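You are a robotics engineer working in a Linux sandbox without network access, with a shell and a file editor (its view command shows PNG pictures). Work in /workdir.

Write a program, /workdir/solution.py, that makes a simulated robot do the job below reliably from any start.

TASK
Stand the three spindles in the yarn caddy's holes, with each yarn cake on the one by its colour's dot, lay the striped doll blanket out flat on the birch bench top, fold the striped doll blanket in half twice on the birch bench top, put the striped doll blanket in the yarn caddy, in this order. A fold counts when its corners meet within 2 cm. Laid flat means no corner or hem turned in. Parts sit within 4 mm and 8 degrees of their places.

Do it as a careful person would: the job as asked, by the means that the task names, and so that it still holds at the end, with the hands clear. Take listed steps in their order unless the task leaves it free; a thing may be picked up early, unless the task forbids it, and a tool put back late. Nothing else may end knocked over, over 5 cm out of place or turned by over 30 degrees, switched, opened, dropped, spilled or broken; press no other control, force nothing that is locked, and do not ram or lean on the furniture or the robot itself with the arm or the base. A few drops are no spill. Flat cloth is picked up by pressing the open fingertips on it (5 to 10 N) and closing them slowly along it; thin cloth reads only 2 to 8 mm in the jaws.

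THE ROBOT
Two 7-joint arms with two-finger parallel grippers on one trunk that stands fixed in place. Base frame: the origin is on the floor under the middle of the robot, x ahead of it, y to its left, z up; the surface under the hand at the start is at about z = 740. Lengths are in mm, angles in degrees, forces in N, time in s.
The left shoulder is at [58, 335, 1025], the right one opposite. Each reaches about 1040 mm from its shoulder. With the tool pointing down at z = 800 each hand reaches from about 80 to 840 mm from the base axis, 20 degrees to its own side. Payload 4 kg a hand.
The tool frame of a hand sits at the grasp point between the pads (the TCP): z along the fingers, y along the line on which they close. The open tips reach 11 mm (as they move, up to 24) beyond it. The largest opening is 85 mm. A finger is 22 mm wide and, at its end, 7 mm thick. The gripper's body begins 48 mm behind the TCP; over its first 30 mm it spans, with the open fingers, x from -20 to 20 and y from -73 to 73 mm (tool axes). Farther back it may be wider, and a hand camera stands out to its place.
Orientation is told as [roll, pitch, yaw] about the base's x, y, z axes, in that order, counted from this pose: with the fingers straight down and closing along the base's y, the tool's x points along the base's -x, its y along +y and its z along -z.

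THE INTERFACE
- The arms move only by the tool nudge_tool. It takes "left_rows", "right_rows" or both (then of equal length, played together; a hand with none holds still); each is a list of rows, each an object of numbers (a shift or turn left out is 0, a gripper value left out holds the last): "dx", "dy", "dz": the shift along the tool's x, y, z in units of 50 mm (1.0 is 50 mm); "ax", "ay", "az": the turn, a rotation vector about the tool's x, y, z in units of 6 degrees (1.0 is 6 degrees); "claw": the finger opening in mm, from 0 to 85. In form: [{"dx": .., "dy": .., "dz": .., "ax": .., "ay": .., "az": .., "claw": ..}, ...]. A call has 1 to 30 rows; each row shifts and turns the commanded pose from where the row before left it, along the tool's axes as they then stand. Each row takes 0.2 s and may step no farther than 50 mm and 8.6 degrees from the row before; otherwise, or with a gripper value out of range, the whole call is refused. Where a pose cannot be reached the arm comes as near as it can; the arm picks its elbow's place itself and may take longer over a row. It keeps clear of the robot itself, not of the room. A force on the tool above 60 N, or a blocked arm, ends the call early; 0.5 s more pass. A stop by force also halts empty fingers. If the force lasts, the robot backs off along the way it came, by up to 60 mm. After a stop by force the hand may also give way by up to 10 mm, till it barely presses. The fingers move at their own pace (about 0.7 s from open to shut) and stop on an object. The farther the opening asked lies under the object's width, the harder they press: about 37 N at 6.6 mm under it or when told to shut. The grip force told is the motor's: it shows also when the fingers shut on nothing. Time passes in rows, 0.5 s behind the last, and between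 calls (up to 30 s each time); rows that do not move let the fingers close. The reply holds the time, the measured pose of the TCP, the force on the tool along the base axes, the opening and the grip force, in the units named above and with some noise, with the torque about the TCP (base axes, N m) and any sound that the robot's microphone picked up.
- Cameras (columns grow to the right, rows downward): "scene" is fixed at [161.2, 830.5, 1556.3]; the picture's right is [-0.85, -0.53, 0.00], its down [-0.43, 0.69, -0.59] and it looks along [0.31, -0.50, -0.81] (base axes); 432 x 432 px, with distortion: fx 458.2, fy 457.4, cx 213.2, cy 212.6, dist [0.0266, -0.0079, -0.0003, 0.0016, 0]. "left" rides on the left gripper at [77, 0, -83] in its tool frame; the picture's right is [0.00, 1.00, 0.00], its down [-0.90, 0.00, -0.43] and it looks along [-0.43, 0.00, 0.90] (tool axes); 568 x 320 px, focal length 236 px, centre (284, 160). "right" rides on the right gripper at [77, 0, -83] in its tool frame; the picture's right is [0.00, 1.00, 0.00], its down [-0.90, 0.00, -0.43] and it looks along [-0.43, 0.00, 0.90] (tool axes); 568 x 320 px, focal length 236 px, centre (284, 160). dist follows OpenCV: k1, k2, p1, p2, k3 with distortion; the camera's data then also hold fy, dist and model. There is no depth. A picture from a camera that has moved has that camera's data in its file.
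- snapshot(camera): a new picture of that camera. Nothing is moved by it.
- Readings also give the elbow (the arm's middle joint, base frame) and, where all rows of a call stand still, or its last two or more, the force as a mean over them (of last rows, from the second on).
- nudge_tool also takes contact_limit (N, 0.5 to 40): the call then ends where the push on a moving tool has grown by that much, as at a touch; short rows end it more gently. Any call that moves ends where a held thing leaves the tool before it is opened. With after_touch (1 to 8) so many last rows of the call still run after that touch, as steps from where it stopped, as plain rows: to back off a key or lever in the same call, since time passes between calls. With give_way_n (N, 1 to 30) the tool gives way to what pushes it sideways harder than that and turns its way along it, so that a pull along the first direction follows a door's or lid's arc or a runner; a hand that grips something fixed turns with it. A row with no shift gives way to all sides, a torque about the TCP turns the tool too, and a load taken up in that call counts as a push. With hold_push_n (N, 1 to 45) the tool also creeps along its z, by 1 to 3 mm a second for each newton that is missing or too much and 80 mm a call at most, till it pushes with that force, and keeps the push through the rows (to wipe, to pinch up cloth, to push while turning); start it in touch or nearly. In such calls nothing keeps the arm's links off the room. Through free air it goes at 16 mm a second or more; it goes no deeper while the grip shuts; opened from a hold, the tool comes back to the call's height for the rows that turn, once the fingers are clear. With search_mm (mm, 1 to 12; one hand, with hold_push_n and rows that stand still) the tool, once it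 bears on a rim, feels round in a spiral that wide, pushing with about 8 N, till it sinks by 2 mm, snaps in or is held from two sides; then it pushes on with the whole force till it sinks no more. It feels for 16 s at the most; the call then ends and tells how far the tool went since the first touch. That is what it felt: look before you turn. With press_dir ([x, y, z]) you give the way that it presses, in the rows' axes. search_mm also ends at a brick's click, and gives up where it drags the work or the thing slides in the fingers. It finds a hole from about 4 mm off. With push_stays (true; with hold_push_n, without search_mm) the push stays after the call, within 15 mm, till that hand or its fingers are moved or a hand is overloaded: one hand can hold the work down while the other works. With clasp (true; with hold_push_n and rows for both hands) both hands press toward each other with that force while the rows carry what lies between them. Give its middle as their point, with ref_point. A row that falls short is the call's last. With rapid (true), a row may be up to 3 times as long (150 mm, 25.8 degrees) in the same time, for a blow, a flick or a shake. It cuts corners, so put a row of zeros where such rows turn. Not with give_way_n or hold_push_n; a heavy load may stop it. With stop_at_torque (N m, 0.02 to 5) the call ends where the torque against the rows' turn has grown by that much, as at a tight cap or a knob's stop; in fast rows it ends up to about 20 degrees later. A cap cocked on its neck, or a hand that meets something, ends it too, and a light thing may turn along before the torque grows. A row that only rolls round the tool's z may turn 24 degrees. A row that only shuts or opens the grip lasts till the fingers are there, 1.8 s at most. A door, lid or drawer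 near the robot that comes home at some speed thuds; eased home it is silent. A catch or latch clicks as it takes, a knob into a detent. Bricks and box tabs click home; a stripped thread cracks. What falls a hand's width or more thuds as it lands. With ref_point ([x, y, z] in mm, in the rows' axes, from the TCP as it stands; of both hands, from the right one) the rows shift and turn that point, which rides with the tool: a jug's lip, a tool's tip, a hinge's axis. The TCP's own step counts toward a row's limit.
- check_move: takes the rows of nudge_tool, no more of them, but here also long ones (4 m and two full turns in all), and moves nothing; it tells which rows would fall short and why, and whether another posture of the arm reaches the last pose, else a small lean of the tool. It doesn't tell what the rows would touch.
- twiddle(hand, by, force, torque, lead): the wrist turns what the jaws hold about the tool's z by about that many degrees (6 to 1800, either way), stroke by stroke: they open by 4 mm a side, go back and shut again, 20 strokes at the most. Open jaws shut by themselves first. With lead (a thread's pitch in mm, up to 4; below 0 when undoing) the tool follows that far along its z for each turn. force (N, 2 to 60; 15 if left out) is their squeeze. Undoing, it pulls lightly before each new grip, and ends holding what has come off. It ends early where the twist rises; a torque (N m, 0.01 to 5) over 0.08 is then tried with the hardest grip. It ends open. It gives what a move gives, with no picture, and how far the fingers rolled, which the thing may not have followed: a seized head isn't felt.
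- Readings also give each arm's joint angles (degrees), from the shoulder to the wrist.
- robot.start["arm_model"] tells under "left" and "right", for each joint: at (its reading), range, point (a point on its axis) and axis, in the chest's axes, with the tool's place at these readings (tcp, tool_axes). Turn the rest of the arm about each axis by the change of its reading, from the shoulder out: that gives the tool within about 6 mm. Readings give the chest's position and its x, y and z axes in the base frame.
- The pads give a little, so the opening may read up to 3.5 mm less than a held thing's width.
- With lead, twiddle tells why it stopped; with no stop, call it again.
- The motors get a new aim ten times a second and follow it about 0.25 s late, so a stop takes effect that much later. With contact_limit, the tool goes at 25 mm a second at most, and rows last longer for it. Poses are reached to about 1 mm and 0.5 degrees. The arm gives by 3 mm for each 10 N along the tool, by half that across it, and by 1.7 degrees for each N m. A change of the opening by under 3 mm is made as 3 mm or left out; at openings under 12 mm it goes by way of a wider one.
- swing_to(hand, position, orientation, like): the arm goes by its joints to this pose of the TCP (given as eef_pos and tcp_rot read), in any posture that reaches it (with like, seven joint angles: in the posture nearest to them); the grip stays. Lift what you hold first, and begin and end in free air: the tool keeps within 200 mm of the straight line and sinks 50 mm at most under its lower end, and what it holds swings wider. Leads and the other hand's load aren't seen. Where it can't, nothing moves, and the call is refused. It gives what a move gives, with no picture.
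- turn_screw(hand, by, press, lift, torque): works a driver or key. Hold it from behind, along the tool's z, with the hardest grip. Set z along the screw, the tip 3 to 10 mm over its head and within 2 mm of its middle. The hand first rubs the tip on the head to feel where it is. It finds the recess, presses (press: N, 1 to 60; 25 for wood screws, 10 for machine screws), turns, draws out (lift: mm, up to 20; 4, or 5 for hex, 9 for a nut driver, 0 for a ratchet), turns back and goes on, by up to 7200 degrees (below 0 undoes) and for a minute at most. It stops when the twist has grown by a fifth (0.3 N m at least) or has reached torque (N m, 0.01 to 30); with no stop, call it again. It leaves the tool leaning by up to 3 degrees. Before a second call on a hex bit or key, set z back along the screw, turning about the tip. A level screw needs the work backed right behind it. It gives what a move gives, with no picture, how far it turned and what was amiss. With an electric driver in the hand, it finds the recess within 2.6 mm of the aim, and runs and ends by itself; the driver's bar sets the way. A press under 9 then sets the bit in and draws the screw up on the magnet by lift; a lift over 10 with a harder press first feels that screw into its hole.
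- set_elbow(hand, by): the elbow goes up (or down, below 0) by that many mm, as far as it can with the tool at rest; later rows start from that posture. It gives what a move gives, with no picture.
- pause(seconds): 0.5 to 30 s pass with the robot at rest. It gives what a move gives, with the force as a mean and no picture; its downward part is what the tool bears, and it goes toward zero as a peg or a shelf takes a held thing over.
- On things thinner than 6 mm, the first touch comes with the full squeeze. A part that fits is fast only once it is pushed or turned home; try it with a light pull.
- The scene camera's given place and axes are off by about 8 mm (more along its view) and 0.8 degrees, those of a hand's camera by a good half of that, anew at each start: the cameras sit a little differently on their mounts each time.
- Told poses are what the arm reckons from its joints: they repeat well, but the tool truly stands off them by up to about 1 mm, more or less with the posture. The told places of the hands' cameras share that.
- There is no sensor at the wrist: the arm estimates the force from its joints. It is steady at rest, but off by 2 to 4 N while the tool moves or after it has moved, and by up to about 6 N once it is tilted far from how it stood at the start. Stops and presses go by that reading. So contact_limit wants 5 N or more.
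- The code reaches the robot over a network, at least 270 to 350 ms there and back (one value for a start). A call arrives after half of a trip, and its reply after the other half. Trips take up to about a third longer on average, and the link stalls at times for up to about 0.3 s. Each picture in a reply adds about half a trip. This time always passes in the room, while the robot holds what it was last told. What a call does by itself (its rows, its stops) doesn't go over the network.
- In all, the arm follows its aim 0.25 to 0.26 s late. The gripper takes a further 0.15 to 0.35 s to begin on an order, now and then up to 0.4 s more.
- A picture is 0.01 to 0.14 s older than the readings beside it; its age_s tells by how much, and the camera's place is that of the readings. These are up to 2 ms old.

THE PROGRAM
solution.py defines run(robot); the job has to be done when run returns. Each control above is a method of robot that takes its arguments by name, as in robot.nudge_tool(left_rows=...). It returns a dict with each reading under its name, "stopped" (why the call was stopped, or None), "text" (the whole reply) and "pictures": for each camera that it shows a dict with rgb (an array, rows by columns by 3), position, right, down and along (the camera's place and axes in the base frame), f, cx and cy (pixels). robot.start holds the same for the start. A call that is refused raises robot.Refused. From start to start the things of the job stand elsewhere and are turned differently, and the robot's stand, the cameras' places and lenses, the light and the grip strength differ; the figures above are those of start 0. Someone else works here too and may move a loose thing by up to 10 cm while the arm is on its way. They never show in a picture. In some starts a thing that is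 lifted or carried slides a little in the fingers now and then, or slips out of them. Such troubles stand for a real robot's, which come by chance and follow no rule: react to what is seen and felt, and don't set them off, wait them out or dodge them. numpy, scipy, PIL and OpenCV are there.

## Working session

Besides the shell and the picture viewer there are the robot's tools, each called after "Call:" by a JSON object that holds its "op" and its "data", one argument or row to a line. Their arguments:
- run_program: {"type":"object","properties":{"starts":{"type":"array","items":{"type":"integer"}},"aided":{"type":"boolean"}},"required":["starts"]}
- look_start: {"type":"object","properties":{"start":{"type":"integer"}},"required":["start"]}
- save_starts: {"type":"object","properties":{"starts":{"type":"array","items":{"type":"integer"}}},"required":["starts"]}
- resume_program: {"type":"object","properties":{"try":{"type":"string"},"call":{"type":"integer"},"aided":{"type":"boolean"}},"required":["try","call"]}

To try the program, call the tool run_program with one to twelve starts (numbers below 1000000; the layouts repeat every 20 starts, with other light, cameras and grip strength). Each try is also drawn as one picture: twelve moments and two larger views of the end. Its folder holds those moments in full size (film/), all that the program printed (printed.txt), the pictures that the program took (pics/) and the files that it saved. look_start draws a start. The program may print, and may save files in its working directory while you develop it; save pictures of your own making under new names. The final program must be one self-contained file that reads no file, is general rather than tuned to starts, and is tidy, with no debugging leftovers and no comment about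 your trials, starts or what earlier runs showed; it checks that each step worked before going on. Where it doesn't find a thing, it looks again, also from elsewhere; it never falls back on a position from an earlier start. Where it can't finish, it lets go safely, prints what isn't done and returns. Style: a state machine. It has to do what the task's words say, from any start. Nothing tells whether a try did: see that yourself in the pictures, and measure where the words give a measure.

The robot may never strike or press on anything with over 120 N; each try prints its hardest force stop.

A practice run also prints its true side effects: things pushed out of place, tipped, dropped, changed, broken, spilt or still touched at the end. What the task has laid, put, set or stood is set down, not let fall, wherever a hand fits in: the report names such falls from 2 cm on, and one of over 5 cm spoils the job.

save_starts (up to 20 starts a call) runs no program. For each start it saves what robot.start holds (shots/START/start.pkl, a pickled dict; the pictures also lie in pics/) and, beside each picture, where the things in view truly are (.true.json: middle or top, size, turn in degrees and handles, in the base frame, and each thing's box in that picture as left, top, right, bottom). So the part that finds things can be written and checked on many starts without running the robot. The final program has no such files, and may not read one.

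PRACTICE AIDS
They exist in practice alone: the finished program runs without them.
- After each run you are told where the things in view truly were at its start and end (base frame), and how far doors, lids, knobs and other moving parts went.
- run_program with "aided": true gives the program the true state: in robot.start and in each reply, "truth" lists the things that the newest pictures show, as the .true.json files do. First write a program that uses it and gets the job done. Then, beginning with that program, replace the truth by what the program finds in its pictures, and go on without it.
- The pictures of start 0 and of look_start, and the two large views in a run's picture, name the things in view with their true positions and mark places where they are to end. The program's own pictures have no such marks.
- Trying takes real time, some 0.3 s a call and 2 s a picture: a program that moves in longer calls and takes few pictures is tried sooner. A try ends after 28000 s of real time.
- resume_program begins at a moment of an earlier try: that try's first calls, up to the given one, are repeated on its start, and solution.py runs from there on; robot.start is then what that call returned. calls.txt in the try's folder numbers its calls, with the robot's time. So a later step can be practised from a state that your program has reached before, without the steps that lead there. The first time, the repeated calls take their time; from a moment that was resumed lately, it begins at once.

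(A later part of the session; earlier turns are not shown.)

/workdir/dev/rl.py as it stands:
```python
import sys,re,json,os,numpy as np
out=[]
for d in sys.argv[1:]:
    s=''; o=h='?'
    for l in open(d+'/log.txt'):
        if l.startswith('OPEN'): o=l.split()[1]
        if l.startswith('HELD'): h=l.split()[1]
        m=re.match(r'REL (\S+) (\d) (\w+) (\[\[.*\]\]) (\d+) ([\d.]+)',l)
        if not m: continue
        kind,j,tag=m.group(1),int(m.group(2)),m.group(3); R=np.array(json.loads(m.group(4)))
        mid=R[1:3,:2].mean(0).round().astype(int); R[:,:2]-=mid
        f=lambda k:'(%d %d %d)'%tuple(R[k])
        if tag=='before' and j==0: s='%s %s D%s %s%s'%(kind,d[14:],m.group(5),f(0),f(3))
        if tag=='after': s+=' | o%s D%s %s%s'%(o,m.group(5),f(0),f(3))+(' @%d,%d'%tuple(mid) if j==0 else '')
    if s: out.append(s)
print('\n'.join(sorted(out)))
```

Call:
{"op": "run_program", "data": {
  "starts": [360,361,362,363,364,365,366,367,368,371,373,377],
  "aided": true
}}

```text
start 360: the program ran to its end; ended at 288 s after 111 calls; force stops 0; side effects: none; picture: runs/055_start360/film.png
truly, at the start (base frame, mm): caddy spindle middle [491.0, 493.0, 752.0], turned 91.0 degrees; yarn cake middle [397.0, 552.0, 766.0], turned -89.0 degrees; caddy spindle middle [490.0, 553.0, 752.0], turned 91.0 degrees; yarn cake middle [396.0, 632.0, 766.0], turned -89.0 degrees; caddy spindle middle [490.0, 613.0, 752.0], turned 91.0 degrees; yarn cake middle [398.0, 472.0, 766.0], turned -89.0 degrees; striped doll blanket middle [447.0, 170.0, 765.0], its own corners [[462.0, 151.0, 743.0], [462.0, 260.0, 743.0], [402.0, 236.0, 758.0], [377.0, 44.0, 743.0]], 26% lying open; birch bench top top [635.0, 455.0, 740.0], turned -90.0 degrees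; yarn caddy top [446.0, 553.0, 746.0], turned 91.0 degrees; yarn caddy middle [402.0, 552.0, 756.0], turned 91.0 degrees; orange jumper middle [663.0, -137.0, 769.0], its own corners (two of the hem, then the upper outer ends) [[769.0, -144.0, 744.0], [565.0, -208.0, 743.0], [609.0, -148.0, 743.0], [660.0, -86.0, 743.0]], the middle of its top edge [694.0, -192.0, 741.0], 17% lying open
truly, at the end (base frame, mm): caddy spindle middle [491.0, 493.0, 752.0], turned 91.0 degrees; yarn cake middle [397.0, 552.0, 766.0], turned -89.0 degrees; caddy spindle middle [490.0, 553.0, 752.0], turned 91.0 degrees; yarn cake middle [396.0, 632.0, 766.0], turned -89.0 degrees; caddy spindle middle [490.0, 613.0, 752.0], turned 91.0 degrees; yarn cake middle [398.0, 472.0, 766.0], turned -89.0 degrees; striped doll blanket middle [408.0, 68.0, 752.0], its own corners [[319.0, 13.0, 754.0], [323.0, 5.0, 747.0], [317.0, 15.0, 743.0], [327.0, 14.0, 763.0]], 27% lying open; birch bench top top [635.0, 455.0, 740.0], turned -90.0 degrees; yarn caddy top [446.0, 553.0, 746.0], turned 91.0 degrees; orange jumper middle [663.0, -137.0, 769.0], its own corners (two of the hem, then the upper outer ends) [[769.0, -144.0, 744.0], [565.0, -208.0, 743.0], [609.0, -148.0, 743.0], [660.0, -86.0, 743.0]], the middle of its top edge [694.0, -192.0, 741.0], 17% lying open

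start 361: the program ran to its end; ended at 175 s after 65 calls; force stops 0; side effects: none; picture: runs/055_start361/film.png
truly, at the start (base frame, mm): caddy spindle middle [575.0, 413.0, 752.0], turned 64.0 degrees; yarn cake middle [518.0, 508.0, 766.0], turned -116.0 degrees; caddy spindle middle [602.0, 467.0, 752.0], turned 64.0 degrees; yarn cake middle [554.0, 580.0, 766.0], turned -116.0 degrees; caddy spindle middle [629.0, 520.0, 752.0], turned 64.0 degrees; yarn cake middle [483.0, 437.0, 766.0], turned -116.0 degrees; striped doll blanket middle [397.0, 121.0, 765.0], its own corners [[412.0, 102.0, 743.0], [412.0, 210.0, 743.0], [352.0, 186.0, 758.0], [327.0, -6.0, 743.0]], 26% lying open; birch bench top top [585.0, 405.0, 740.0], turned -90.0 degrees; yarn caddy top [562.0, 487.0, 746.0], turned 64.0 degrees; yarn caddy middle [523.0, 506.0, 756.0], turned 64.0 degrees; orange jumper middle [613.0, -187.0, 769.0], its own corners (two of the hem, then the upper outer ends) [[719.0, -194.0, 744.0], [515.0, -257.0, 743.0], [559.0, -198.0, 743.0], [610.0, -136.0, 743.0]], the middle of its top edge [644.0, -241.0, 741.0], 17% lying open
truly, at the end (base frame, mm): caddy spindle middle [575.0, 413.0, 752.0], turned 64.0 degrees; yarn cake middle [518.0, 508.0, 766.0], turned -116.0 degrees; caddy spindle middle [602.0, 467.0, 752.0], turned 64.0 degrees; yarn cake middle [554.0, 580.0, 766.0], turned -116.0 degrees; caddy spindle middle [629.0, 520.0, 752.0], turned 64.0 degrees; yarn cake middle [483.0, 437.0, 766.0], turned -116.0 degrees; striped doll blanket middle [437.0, 23.0, 754.0], its own corners [[386.0, -26.0, 743.0], [360.0, -39.0, 748.0], [367.0, -53.0, 743.0], [375.0, -27.0, 742.0]], 27% lying open; birch bench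 top top [585.0, 405.0, 740.0], turned -90.0 degrees; yarn caddy top [562.0, 487.0, 746.0], turned 64.0 degrees

start 362: the program ran to its end; ended at 377 s after 145 calls; force stops 0; side effects: none; picture: runs/055_start362/film.png
truly, at the start (base frame, mm): caddy spindle middle [598.0, 674.0, 752.0], turned 156.0 degrees; yarn cake middle [505.0, 613.0, 766.0], turned -24.0 degrees; caddy spindle middle [544.0, 699.0, 752.0], turned 156.0 degrees; yarn cake middle [432.0, 646.0, 766.0], turned -24.0 degrees; caddy spindle middle [489.0, 723.0, 752.0], turned 156.0 degrees; yarn cake middle [578.0, 580.0, 766.0], turned -24.0 degrees; striped doll blanket middle [447.0, 170.0, 765.0], its own corners [[462.0, 151.0, 743.0], [462.0, 260.0, 743.0], [402.0, 236.0, 758.0], [377.0, 44.0, 743.0]], 26% lying open; birch bench top top [635.0, 455.0, 740.0], turned -90.0 degrees; yarn caddy top [525.0, 658.0, 746.0], turned 156.0 degrees; yarn caddy middle [507.0, 618.0, 756.0], turned 156.0 degrees; orange jumper middle [663.0, -137.0, 769.0], its own corners (two of the hem, then the upper outer ends) [[769.0, -144.0, 744.0], [565.0, -208.0, 743.0], [609.0, -148.0, 743.0], [660.0, -86.0, 743.0]], the middle of its top edge [694.0, -192.0, 741.0], 17% lying open
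truly, at the end (base frame, mm): caddy spindle middle [598.0, 674.0, 752.0], turned 156.0 degrees; yarn cake middle [505.0, 613.0, 766.0], turned -24.0 degrees; caddy spindle middle [544.0, 699.0, 752.0], turned 156.0 degrees; yarn cake middle [432.0, 646.0, 766.0], turned -24.0 degrees; caddy spindle middle [489.0, 723.0, 752.0], turned 156.0 degrees; yarn cake middle [578.0, 580.0, 766.0], turned -24.0 degrees; striped doll blanket middle [411.0, 45.0, 753.0], its own corners [[361.0, -30.0, 743.0], [349.0, -26.0, 755.0], [355.0, -37.0, 747.0], [352.0, -27.0, 745.0]], 26% lying open; birch bench top top [635.0, 455.0, 740.0], turned -90.0 degrees; yarn caddy top [525.0, 658.0, 746.0], turned 156.0 degrees

start 363: the program ran to its end; ended at 284 s after 104 calls; force stops 0; side effects: none; picture: runs/055_start363/film.png
truly, at the start (base frame, mm): caddy spindle middle [554.0, 401.0, 752.0], turned 108.0 degrees; yarn cake middle [446.0, 429.0, 766.0], turned -72.0 degrees; caddy spindle middle [535.0, 458.0, 752.0], turned 108.0 degrees; yarn cake middle [421.0, 505.0, 766.0], turned -72.0 degrees; caddy spindle middle [516.0, 515.0, 752.0], turned 108.0 degrees; yarn cake middle [471.0, 353.0, 766.0], turned -72.0 degrees; striped doll blanket middle [397.0, 21.0, 765.0], its own corners [[412.0, 2.0, 743.0], [412.0, 110.0, 743.0], [352.0, 86.0, 758.0], [327.0, -106.0, 743.0]], 26% lying open; birch bench top top [585.0, 305.0, 740.0], turned -90.0 degrees; yarn caddy top [493.0, 444.0, 746.0], turned 108.0 degrees; yarn caddy middle [451.0, 430.0, 756.0], turned 108.0 degrees; orange jumper middle [613.0, -287.0, 769.0], its own corners (two of the hem, then the upper outer ends) [[719.0, -294.0, 744.0], [515.0, -357.0, 743.0],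 [559.0, -298.0, 743.0], [610.0, -236.0, 743.0]], the middle of its top edge [644.0, -341.0, 741.0], 17% lying open
truly, at the end (base frame, mm): caddy spindle middle [554.0, 401.0, 752.0], turned 108.0 degrees; yarn cake middle [446.0, 429.0, 766.0], turned -72.0 degrees; caddy spindle middle [535.0, 458.0, 752.0], turned 108.0 degrees; yarn cake middle [421.0, 505.0, 766.0], turned -72.0 degrees; caddy spindle middle [516.0, 515.0, 752.0], turned 108.0 degrees; yarn cake middle [471.0, 353.0, 766.0], turned -72.0 degrees; striped doll blanket middle [422.0, -8.0, 755.0], its own corners [[382.0, -59.0, 742.0], [352.0, -69.0, 755.0], [360.0, -75.0, 747.0], [375.0, -62.0, 743.0]], 25% lying open; birch bench top top [585.0, 305.0, 740.0], turned -90.0 degrees; yarn caddy top [493.0, 444.0, 746.0], turned 108.0 degrees

start 364: the program ran to its end; ended at 215 s after 78 calls; force stops 0; side effects: none; picture: runs/055_start364/film.png
truly, at the start (base frame, mm): caddy spindle middle [650.0, 542.0, 752.0], turned 124.0 degrees; yarn cake middle [539.0, 538.0, 766.0], turned -56.0 degrees; caddy spindle middle [616.0, 591.0, 752.0], turned 124.0 degrees; yarn cake middle [494.0, 604.0, 766.0], turned -55.0 degrees; caddy spindle middle [582.0, 641.0, 752.0], turned 124.0 degrees; yarn cake middle [584.0, 472.0, 766.0], turned -55.0 degrees; striped doll blanket middle [497.0, 120.0, 765.0], its own corners [[512.0, 101.0, 743.0], [512.0, 210.0, 743.0], [452.0, 186.0, 758.0], [427.0, -6.0, 743.0]], 26% lying open; birch bench top top [685.0, 405.0, 740.0], turned -90.0 degrees; yarn caddy top [579.0, 566.0, 746.0], turned 125.0 degrees; yarn caddy middle [543.0, 541.0, 756.0], turned 125.0 degrees
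truly, at the end (base frame, mm): caddy spindle middle [650.0, 542.0, 752.0], turned 124.0 degrees; yarn cake middle [539.0, 538.0, 766.0], turned -56.0 degrees; caddy spindle middle [616.0, 591.0, 752.0], turned 124.0 degrees; yarn cake middle [494.0, 604.0, 766.0], turned -55.0 degrees; caddy spindle middle [582.0, 641.0, 752.0], turned 124.0 degrees; yarn cake middle [584.0, 472.0, 766.0], turned -55.0 degrees; striped doll blanket middle [419.0, 12.0, 755.0], its own corners [[385.0, -41.0, 743.0], [349.0, -48.0, 755.0], [365.0, -52.0, 743.0], [376.0, -40.0, 744.0]], 25% lying open; birch bench top top [685.0, 405.0, 740.0], turned -90.0 degrees; yarn caddy top [579.0, 566.0, 746.0], turned 125.0 degrees

start 365: the program ran to its end; ended at 296 s after 115 calls; force stops 0; side effects: none; picture: runs/055_start365/film.png
truly, at the start (base frame, mm): caddy spindle middle [504.0, 314.0, 752.0], turned 67.0 degrees; yarn cake middle [441.0, 406.0, 766.0], turned -113.0 degrees; caddy spindle middle [527.0, 369.0, 752.0], turned 67.0 degrees; yarn cake middle [473.0, 480.0, 766.0], turned -113.0 degrees; caddy spindle middle [551.0, 424.0, 752.0], turned 67.0 degrees; yarn cake middle [410.0, 332.0, 766.0], turned -113.0 degrees; striped doll blanket middle [397.0, 20.0, 765.0], its own corners [[412.0, 1.0, 743.0], [412.0, 110.0, 743.0], [352.0, 86.0, 758.0], [327.0, -106.0, 743.0]], 26% lying open; birch bench top top [585.0, 305.0, 740.0], turned -90.0 degrees; yarn caddy top [486.0, 387.0, 746.0], turned 67.0 degrees; yarn caddy middle [446.0, 404.0, 756.0], turned 67.0 degrees
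truly, at the end (base frame, mm): caddy spindle middle [504.0, 314.0, 752.0], turned 67.0 degrees; yarn cake middle [441.0, 406.0, 766.0], turned -113.0 degrees; caddy spindle middle [527.0, 369.0, 752.0], turned 67.0 degrees; yarn cake middle [473.0, 480.0, 766.0], turned -113.0 degrees; caddy spindle middle [551.0, 424.0, 752.0], turned 67.0 degrees; yarn cake middle [410.0, 332.0, 766.0], turned -113.0 degrees; striped doll blanket middle [421.0, -43.0, 754.0], its own corners [[373.0, -114.0, 743.0], [350.0, -107.0, 752.0], [357.0, -118.0, 743.0], [367.0, -115.0, 746.0]], 26% lying open; birch bench top top [585.0, 305.0, 740.0], turned -90.0 degrees; yarn caddy top [486.0, 387.0, 746.0], turned 67.0 degrees

start 366: the program ran to its end; ended at 175 s after 64 calls; force stops 0; side effects: none; picture: runs/055_start366/film.png
truly, at the start (base frame, mm): caddy spindle middle [526.0, 688.0, 752.0], turned 163.0 degrees; yarn cake middle [442.0, 616.0, 766.0], turned -17.0 degrees; caddy spindle middle [469.0, 706.0, 752.0], turned 163.0 degrees; yarn cake middle [365.0, 640.0, 766.0], turned -17.0 degrees; caddy spindle middle [412.0, 723.0, 752.0], turned 163.0 degrees; yarn cake middle [518.0, 593.0, 766.0], turned -17.0 degrees; striped doll blanket middle [447.0, 170.0, 765.0], its own corners [[462.0, 151.0, 743.0], [462.0, 260.0, 743.0], [402.0, 236.0, 758.0], [377.0, 44.0, 743.0]], 26% lying open; birch bench top top [635.0, 455.0, 740.0], turned -90.0 degrees; yarn caddy top [456.0, 663.0, 746.0], turned 163.0 degrees; yarn caddy middle [443.0, 621.0, 756.0], turned 163.0 degrees; orange jumper middle [663.0, -137.0, 769.0], its own corners (two of the hem, then the upper outer ends) [[769.0, -144.0, 744.0], [565.0, -208.0, 743.0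], [609.0, -148.0, 743.0], [660.0, -86.0, 743.0]], the middle of its top edge [694.0, -192.0, 741.0], 17% lying open
truly, at the end (base frame, mm): caddy spindle middle [526.0, 688.0, 752.0], turned 163.0 degrees; yarn cake middle [442.0, 616.0, 766.0], turned -17.0 degrees; caddy spindle middle [469.0, 706.0, 752.0], turned 163.0 degrees; yarn cake middle [365.0, 640.0, 766.0], turned -17.0 degrees; caddy spindle middle [412.0, 723.0, 752.0], turned 163.0 degrees; yarn cake middle [518.0, 593.0, 766.0], turned -17.0 degrees; striped doll blanket middle [406.0, 67.0, 751.0], its own corners [[305.0, 115.0, 743.0], [320.0, 11.0, 753.0], [323.0, -2.0, 748.0], [323.0, 5.0, 743.0]], 32% lying open; birch bench top top [635.0, 455.0, 740.0], turned -90.0 degrees; yarn caddy top [456.0, 663.0, 746.0], turned 163.0 degrees

start 367: the program ran to its end; ended at 350 s after 129 calls; force stops 0; side effects: none; picture: runs/055_start367/film.png
truly, at the start (base frame, mm): caddy spindle middle [519.0, 712.0, 752.0], turned -158.0 degrees; yarn cake middle [499.0, 602.0, 766.0], turned 22.0 degrees; caddy spindle middle [463.0, 689.0, 752.0], turned -158.0 degrees; yarn cake middle [425.0, 572.0, 766.0], turned 22.0 degrees; caddy spindle middle [408.0, 666.0, 752.0], turned -158.0 degrees; yarn cake middle [573.0, 633.0, 766.0], turned 22.0 degrees; striped doll blanket middle [447.0, 170.0, 765.0], its own corners [[462.0, 151.0, 743.0], [462.0, 260.0, 743.0], [402.0, 236.0, 758.0], [377.0, 44.0, 743.0]], 26% lying open; birch bench top top [635.0, 455.0, 740.0], turned -90.0 degrees; yarn caddy top [480.0, 648.0, 746.0], turned -158.0 degrees; yarn caddy middle [497.0, 607.0, 756.0], turned -158.0 degrees
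truly, at the end (base frame, mm): caddy spindle middle [519.0, 712.0, 752.0], turned -158.0 degrees; yarn cake middle [499.0, 602.0, 766.0], turned 22.0 degrees; caddy spindle middle [463.0, 689.0, 752.0], turned -158.0 degrees; yarn cake middle [425.0, 572.0, 766.0], turned 22.0 degrees; caddy spindle middle [408.0, 666.0, 752.0], turned -158.0 degrees; yarn cake middle [573.0, 633.0, 766.0], turned 22.0 degrees; striped doll blanket middle [428.0, 57.0, 755.0], its own corners [[401.0, 1.0, 742.0], [370.0, -12.0, 745.0], [384.0, 0.0, 743.0], [390.0, -8.0, 742.0]], 25% lying open; birch bench top top [635.0, 455.0, 740.0], turned -90.0 degrees; yarn caddy top [480.0, 648.0, 746.0], turned -158.0 degrees

start 368: the program ran to its end; ended at 215 s after 81 calls; force stops 0; side effects: none; picture: runs/055_start368/film.png
truly, at the start (base frame, mm): caddy spindle middle [578.0, 372.0, 752.0], turned 93.0 degrees; yarn cake middle [482.0, 428.0, 766.0], turned -87.0 degrees; caddy spindle middle [575.0, 432.0, 752.0], turned 93.0 degrees; yarn cake middle [478.0, 508.0, 766.0], turned -87.0 degrees; caddy spindle middle [572.0, 492.0, 752.0], turned 93.0 degrees; yarn cake middle [485.0, 348.0, 766.0], turned -87.0 degrees; striped doll blanket middle [397.0, 21.0, 765.0], its own corners [[412.0, 2.0, 743.0], [412.0, 110.0, 743.0], [352.0, 86.0, 758.0], [327.0, -106.0, 743.0]], 26% lying open; birch bench top top [585.0, 305.0, 740.0], turned -90.0 degrees; yarn caddy top [531.0, 430.0, 746.0], turned 93.0 degrees; yarn caddy middle [487.0, 428.0, 756.0], turned 93.0 degrees
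truly, at the end (base frame, mm): caddy spindle middle [578.0, 372.0, 752.0], turned 93.0 degrees; yarn cake middle [482.0, 428.0, 766.0], turned -87.0 degrees; caddy spindle middle [575.0, 432.0, 752.0], turned 93.0 degrees; yarn cake middle [478.0, 508.0, 766.0], turned -87.0 degrees; caddy spindle middle [572.0, 492.0, 752.0], turned 93.0 degrees; yarn cake middle [485.0, 348.0, 766.0], turned -87.0 degrees; striped doll blanket middle [416.0, -2.0, 751.0], its own corners [[302.0, 42.0, 743.0], [339.0, -71.0, 752.0], [344.0, -84.0, 748.0], [345.0, -79.0, 743.0]], 33% lying open; birch bench top top [585.0, 305.0, 740.0], turned -90.0 degrees; yarn caddy top [531.0, 430.0, 746.0], turned 93.0 degrees

start 371: the program ran to its end; ended at 282 s after 102 calls; force stops 0; side effects: none; picture: runs/055_start371/film.png
truly, at the start (base frame, mm): caddy spindle middle [301.0, 485.0, 752.0], turned -90.0 degrees; yarn cake middle [395.0, 425.0, 766.0], turned 90.0 degrees; caddy spindle middle [301.0, 425.0, 752.0], turned -90.0 degrees; yarn cake middle [395.0, 345.0, 766.0], turned 90.0 degrees; caddy spindle middle [301.0, 365.0, 752.0], turned -90.0 degrees; yarn cake middle [395.0, 505.0, 766.0], turned 90.0 degrees; striped doll blanket middle [397.0, 20.0, 765.0], its own corners [[412.0, 1.0, 743.0], [412.0, 110.0, 743.0], [352.0, 86.0, 758.0], [327.0, -106.0, 743.0]], 26% lying open; birch bench top top [585.0, 305.0, 740.0], turned -90.0 degrees; yarn caddy top [346.0, 425.0, 746.0], turned -90.0 degrees; yarn caddy middle [390.0, 425.0, 756.0], turned -90.0 degrees
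truly, at the end (base frame, mm): caddy spindle middle [301.0, 485.0, 752.0], turned -90.0 degrees; yarn cake middle [395.0, 425.0, 766.0], turned 90.0 degrees; caddy spindle middle [301.0, 425.0, 752.0], turned -90.0 degrees; yarn cake middle [395.0, 345.0, 766.0], turned 90.0 degrees; caddy spindle middle [301.0, 365.0, 752.0], turned -90.0 degrees; yarn cake middle [395.0, 505.0, 766.0], turned 90.0 degrees; striped doll blanket middle [420.0, -13.0, 755.0], its own corners [[381.0, -65.0, 747.0], [350.0, -67.0, 749.0], [365.0, -78.0, 745.0], [369.0, -75.0, 743.0]], 25% lying open; birch bench top top [585.0, 305.0, 740.0], turned -90.0 degrees; yarn caddy top [346.0, 425.0, 746.0], turned -90.0 degrees

start 373: the program ran to its end; ended at 312 s after 113 calls; force stops 0; side effects: none; picture: runs/055_start373/film.png
truly, at the start (base frame, mm): caddy spindle middle [399.0, 453.0, 752.0], turned -19.0 degrees; yarn cake middle [485.0, 522.0, 766.0], turned 161.0 degrees; caddy spindle middle [455.0, 433.0, 752.0], turned -19.0 degrees; yarn cake middle [561.0, 496.0, 766.0], turned 161.0 degrees; caddy spindle middle [512.0, 414.0, 752.0], turned -19.0 degrees; yarn cake middle [410.0, 548.0, 766.0], turned 161.0 degrees; striped doll blanket middle [447.0, 171.0, 765.0], its own corners [[462.0, 152.0, 743.0], [462.0, 260.0, 743.0], [402.0, 236.0, 758.0], [377.0, 44.0, 743.0]], 26% lying open; birch bench top top [635.0, 455.0, 740.0], turned -90.0 degrees; yarn caddy top [470.0, 476.0, 746.0], turned -19.0 degrees; yarn caddy middle [484.0, 517.0, 756.0], turned -19.0 degrees; orange jumper middle [663.0, -137.0, 769.0], its own corners (two of the hem, then the upper outer ends) [[769.0, -144.0, 744.0], [565.0, -207.0, 743.0],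 [609.0, -148.0, 743.0], [660.0, -86.0, 743.0]], the middle of its top edge [694.0, -191.0, 741.0], 17% lying open
truly, at the end (base frame, mm): caddy spindle middle [399.0, 453.0, 752.0], turned -19.0 degrees; yarn cake middle [485.0, 522.0, 766.0], turned 161.0 degrees; caddy spindle middle [455.0, 433.0, 752.0], turned -19.0 degrees; yarn cake middle [561.0, 496.0, 766.0], turned 161.0 degrees; caddy spindle middle [512.0, 414.0, 752.0], turned -19.0 degrees; yarn cake middle [410.0, 548.0, 766.0], turned 161.0 degrees; striped doll blanket middle [434.0, 47.0, 755.0], its own corners [[377.0, -20.0, 743.0], [354.0, -2.0, 743.0], [367.0, -24.0, 748.0], [373.0, -17.0, 746.0]], 26% lying open; birch bench top top [635.0, 455.0, 740.0], turned -90.0 degrees; yarn caddy top [470.0, 476.0, 746.0], turned -19.0 degrees

start 377: the program ran to its end; ended at 357 s after 131 calls; force stops 0; side effects: none; picture: runs/055_start377/film.png
truly, at the start (base frame, mm): caddy spindle middle [385.0, 475.0, 752.0], turned -21.0 degrees; yarn cake middle [474.0, 542.0, 766.0], turned 159.0 degrees; caddy spindle middle [441.0, 454.0, 752.0], turned -21.0 degrees; yarn cake middle [549.0, 514.0, 766.0], turned 159.0 degrees; caddy spindle middle [497.0, 433.0, 752.0], turned -21.0 degrees; yarn cake middle [399.0, 570.0, 766.0], turned 159.0 degrees; striped doll blanket middle [397.0, 170.0, 765.0], its own corners [[412.0, 151.0, 743.0], [412.0, 260.0, 743.0], [352.0, 236.0, 758.0], [327.0, 44.0, 743.0]], 26% lying open; birch bench top top [585.0, 455.0, 740.0], turned -90.0 degrees; yarn caddy top [457.0, 496.0, 746.0], turned -21.0 degrees; yarn caddy middle [472.0, 537.0, 756.0], turned -21.0 degrees; orange jumper middle [613.0, -137.0, 769.0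], its own corners (two of the hem, then the upper outer ends) [[719.0, -144.0, 744.0], [515.0, -208.0, 743.0], [559.0, -148.0, 743.0], [610.0, -86.0, 743.0]], the middle of its top edge [644.0, -192.0, 741.0], 17% lying open
truly, at the end (base frame, mm): caddy spindle middle [385.0, 475.0, 752.0], turned -21.0 degrees; yarn cake middle [474.0, 542.0, 766.0], turned 159.0 degrees; caddy spindle middle [441.0, 454.0, 752.0], turned -21.0 degrees; yarn cake middle [549.0, 514.0, 766.0], turned 159.0 degrees; caddy spindle middle [497.0, 433.0, 752.0], turned -21.0 degrees; yarn cake middle [399.0, 570.0, 766.0], turned 159.0 degrees; striped doll blanket middle [425.0, 46.0, 753.0], its own corners [[378.0, -19.0, 743.0], [349.0, -16.0, 745.0], [363.0, -32.0, 743.0], [371.0, -29.0, 743.0]], 26% lying open; birch bench top top [585.0, 455.0, 740.0], turned -90.0 degrees; yarn caddy top [457.0, 496.0, 746.0], turned -21.0 degrees
```

```bash
cd /workdir; python3 dev/rl.py runs/055_*; for r in runs/055_*; do echo "${r:14} $(grep -E '^STATE|^SETBACK' $r/log.txt | sed 's/STATE //; s/survey/./' | tr '\n' ' ' | cut -c1-200)"; done | grep -v ' \. spread \. \(spread \. \)\?fold_once \. fold_twice \. $'
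```

```text
B58 363 D11 (7 -1 3)(11 1 18) | o10.8 D13 (7 6 3)(7 -7 15) @-1,7 | o11.2 D17 (8 10 3)(6 -7 12) | o11.2 D32 (10 14 2)(0 -16 15)
B58 366 D13 (8 10 3)(10 3 19) | o10.9 D118 (109 -34 3)(8 -5 13) @-4,-2
B58 371 D13 (6 -5 3)(11 -1 18) | o9.9 D14 (4 2 3)(10 -9 15) @-3,6 | o11.2 D19 (-4 0 3)(7 -15 14) | o11.5 D31 (12 14 7)(10 -17 9)
B60F 362 D14 (6 -1 3)(12 -3 19) | o10.8 D12 (5 2 3)(6 -7 19) @-4,5 | o11.2 D13 (7 6 3)(8 -6 15) | o10.8 D13 (5 7 3)(7 -6 15) | o10.8 D14 (2 8 3)(6 -6 15) | o11.2 D13 (1 7 3)(6 -4 15)
B60F 365 D14 (6 -4 3)(13 -3 19) | o11.5 D12 (3 3 3)(9 -7 18) @1,5 | o11.8 D15 (4 5 3)(9 -9 19) | o11.1 D16 (2 6 3)(9 -9 20) | o11.1 D29 (17 14 2)(11 -14 18) | o10.4 D24 (2 11 3)(9 -13 12)
B60F 368 D13 (6 -7 3)(11 -2 19) | o10.4 D133 (125 -39 3)(11 -5 12) @-6,-4
B60F 377 D14 (9 -2 3)(10 -3 18) | o10.5 D21 (15 10 2)(10 -10 13) @0,7 | o10.5 D24 (18 11 3)(11 -9 11) | o10.9 D24 (15 12 3)(9 -11 9) | o10.9 D27 (14 12 3)(13 -15 7) | o10.5 D29 (10 12 3)(16 -17 5)
B66 361 D17 (10 -3 3)(10 -3 17) | o9.6 D33 (15 14 3)(1 -11 8) @8,12
B66 364 D15 (4 5 3)(14 -2 18) | o9.9 D37 (5 14 3)(-2 -22 15) @13,26
B66 367 D7 (6 1 3)(5 4 19) | o13.5 D21 (20 2 2)(1 -4 23) @-2,12 | o13.5 D18 (12 7 2)(4 -8 13) | o13.5 D21 (10 9 2)(1 -10 8) | o14.5 D25 (10 13 2)(1 -11 5) | o14.5 D34 (4 14 2)(-7 -17 5)
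B66 373 D15 (8 -1 3)(10 -2 18) | o10.8 D16 (-5 -6 3)(5 -12 19) @8,13 | o11.6 D19 (4 7 3)(12 -10 7) | o12.8 D23 (4 6 3)(13 -15 4) | o12.8 D27 (-7 -1 3)(11 -21 3) | o11.2 D29 (1 7 3)(19 -16 3)
360 . spread . fold_once . fold_twice . spread . spread . fold_once . fold_twice 
```

```bash
cd /workdir && ls && wc -l src/*.py && cat dev/final.sh && diff src/f_blanket.py tmp/src_052/f_blanket.py
```

```text
__pycache__
dev
pics
runs
shots
solution.py
src
start0
tmp
  366 src/a_core.py
  271 src/b_view.py
  142 src/c_parts.py
  348 src/d_caddy.py
  156 src/e_cloth.py
  350 src/f_blanket.py
   37 src/g_job.py
   47 src/z_dev.py
 1717 total
#!/bin/bash
cd /workdir; cat src/[a-w]_*.py | grep -v '#DBG$' > solution.py; python3 -m py_compile solution.py; grep -n 'log(\|corners(' solution.py | grep -v 'np.log\|def corners\|\.corners(' 
5,10c5,8
< FOLD_SHIFT = 6.5           # the inner layer needs less cloth round the second crease, so it is laid aside by this
< SECOND_NIP = 0.42          # the second fold takes its edge at this share of the way from the hems to the crease
< PACKET_LENGTH, PACKET_WIDTH, PACKET_THICKNESS = 168.0, 142.0, 12.0
< STOW_OPENING, LEAVE_OPENING = 40.0, 50.0
< CARRY_HEIGHT = 1060.0
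< GRAZING = (18, 14, 11, 8, 5.5, 3, 0)  # heights at which to try for the top layer alone
---
> FOLD_SHIFT = 6.0           # the inner layer needs less cloth round the second crease, so it is laid aside by this
> PACKET_WIDTH, PACKET_THICKNESS, NIP_FROM_CORNER = 142.0, 12.0, 64.0
> SECOND_NIP = 0.42
> HEMS_BEFORE_MIDDLE, STOW_OPENING = 68.0, 40.0
13c11,13
< NIPS = {1: (34, 42, 1, 0, 0), 2: (34, 42, -2.5, 5, 12), 4: (50, 56, -4, 16, 28)}
---
> NIPS = {1: (34, 42, 1, 0, 0), 2: (34, 42, -2.5, 5, 12), 4: (46, 56, -4, 16, 28)}
> CARRY_HEIGHT = 1010.0
> GRAZING = (18, 14, 11, 8, 5.5, 3, 0)  # heights at which to try for the top layer alone
16c16
< # In a fold the fingers may also trail by an angle, so that an inner layer does not hang in a loop ahead.
---
> # In the second fold the fingers also trail by an angle, so that the inner layer does not hang in a loop ahead.
18,22c18,22
< SECOND_FOLD_WAY = ((235, 46, 0), (196, 86, 8), (141, 106, 15), (87, 91, 17), (49, 56, 11), (33, 26, 0))
< # Ways of the inner fingertip with the folded blanket, the distance counted inward from its corner.
< LIFT_WAY = ((55, 45), (109, 135), (204, 235))
< STOW_WAY = ((179, 220), (166, 168), (74, 65), (24, 26), (39, 4))
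< LEAVE_WAY = ((9, 29), (9, 110))
---
> SECOND_FOLD_WAY = ((235, 46, 0), (196, 86, 8), (141, 106, 15), (87, 91, 17), (48, 56, 11), (32, 26, 0))
> # Ways of the inner fingertip with the folded blanket, the distance counted inward from its hems.
> LIFT_WAY = ((51, 45), (86, 105), (155, 180))
> STOW_WAY = ((124, 165), (114, 119), (50, 45), (20, 26), (35, 4))
> LEAVE_WAY = ((5, 29), (5, 110))
123c123,124
<         stops = {hand: stops.get(hand, [self.body.parked(hand)] * len(stops[nips[0].hand])) for hand in HANDS}
---
>         if 'left' not in stops:
>             stops['left'] = [self.body.parked('left')] * len(stops['right'])
133c134
<             body.raise_elbow(nip.hand, 8)
---
>             body.raise_elbow(nip.hand, 8 if len(nips) > 1 else 60)
300,301c301,303
<         """The nip along the folded blanket's diagonal, on the corner where its own four corners meet."""
<         return Nip('left', corner, -PACKET_LENGTH * inward - PACKET_WIDTH * left_of(inward), side, 4, tilt, ground)
---
>         """The nip on the hems of the folded blanket, given the corner where they all meet."""
>         edge = corner + NIP_FROM_CORNER * left_of(inward)
>         return Nip('left', edge, -inward, side, 4, tilt, ground)
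310c312
<         for quarter, before_middle in itertools.product(range(4), (0.4, 0.37)):
---
>         for quarter, aside in itertools.product(range(4), (0, -25, 25)):
312c314
<             corner = caddy.point(0, TRAY_MIDDLE) - before_middle * (PACKET_LENGTH * inward + PACKET_WIDTH * left_of(inward))
---
>             corner = caddy.point(0, TRAY_MIDDLE) - HEMS_BEFORE_MIDDLE * inward + (aside - PACKET_WIDTH / 2) * left_of(inward)
315,316c317
<             room = min(hand_clearance(way[-1], STOW_OPENING, points),
<                        *(hand_clearance(stop, LEAVE_OPENING, points) for stop in put.along(LEAVE_WAY)))
---
>             room = hand_clearance(way[-1], STOW_OPENING, points)
320,321c321
<                 log('      way', take.side, take.tilt, quarter, before_middle, 'worth %.0f ease %.0f room %.0f turn %.0f' % (worth, ease, room, turn))  #DBG
<                 yield worth + min(ease, 18) + min(room, 8) - turn / 20 + 100 * before_middle, put
---
>                 yield worth + min(ease, 18) + min(room, 10) - turn / 20 - abs(aside) / 5, put
324c324
<         """Take the folded blanket by its four corners and lay it in the tray."""
---
>         """Take the folded blanket by its hems and lay it in the tray."""
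334c334
<         log('   stow plan %.0f' % worth, take.side, take.tilt, round(wrap(bearing(-put.outward) - 40.2 - self.caddy_work.caddy.angle)), self.caddy_work.caddy.own(put.edge))  #DBG
---
>         log('   stow plan %.0f' % worth, take.side, take.tilt, round(wrap(bearing(-put.outward) - self.caddy_work.caddy.angle)), self.caddy_work.caddy.own(put.edge))  #DBG
342c342
<         if body.opening('left') < PACKET_THICKNESS / 2:
---
>         if body.opening('left') < PACKET_THICKNESS - 4:
349c349
<         body.go('left', *[np.r_[stop, LEAVE_OPENING] for stop in put.along(LEAVE_WAY)], pace=25)
---
>         body.go('left', *[np.r_[stop, 50] for stop in put.along(LEAVE_WAY)], pace=25)
350a351,352
> 
> 
```

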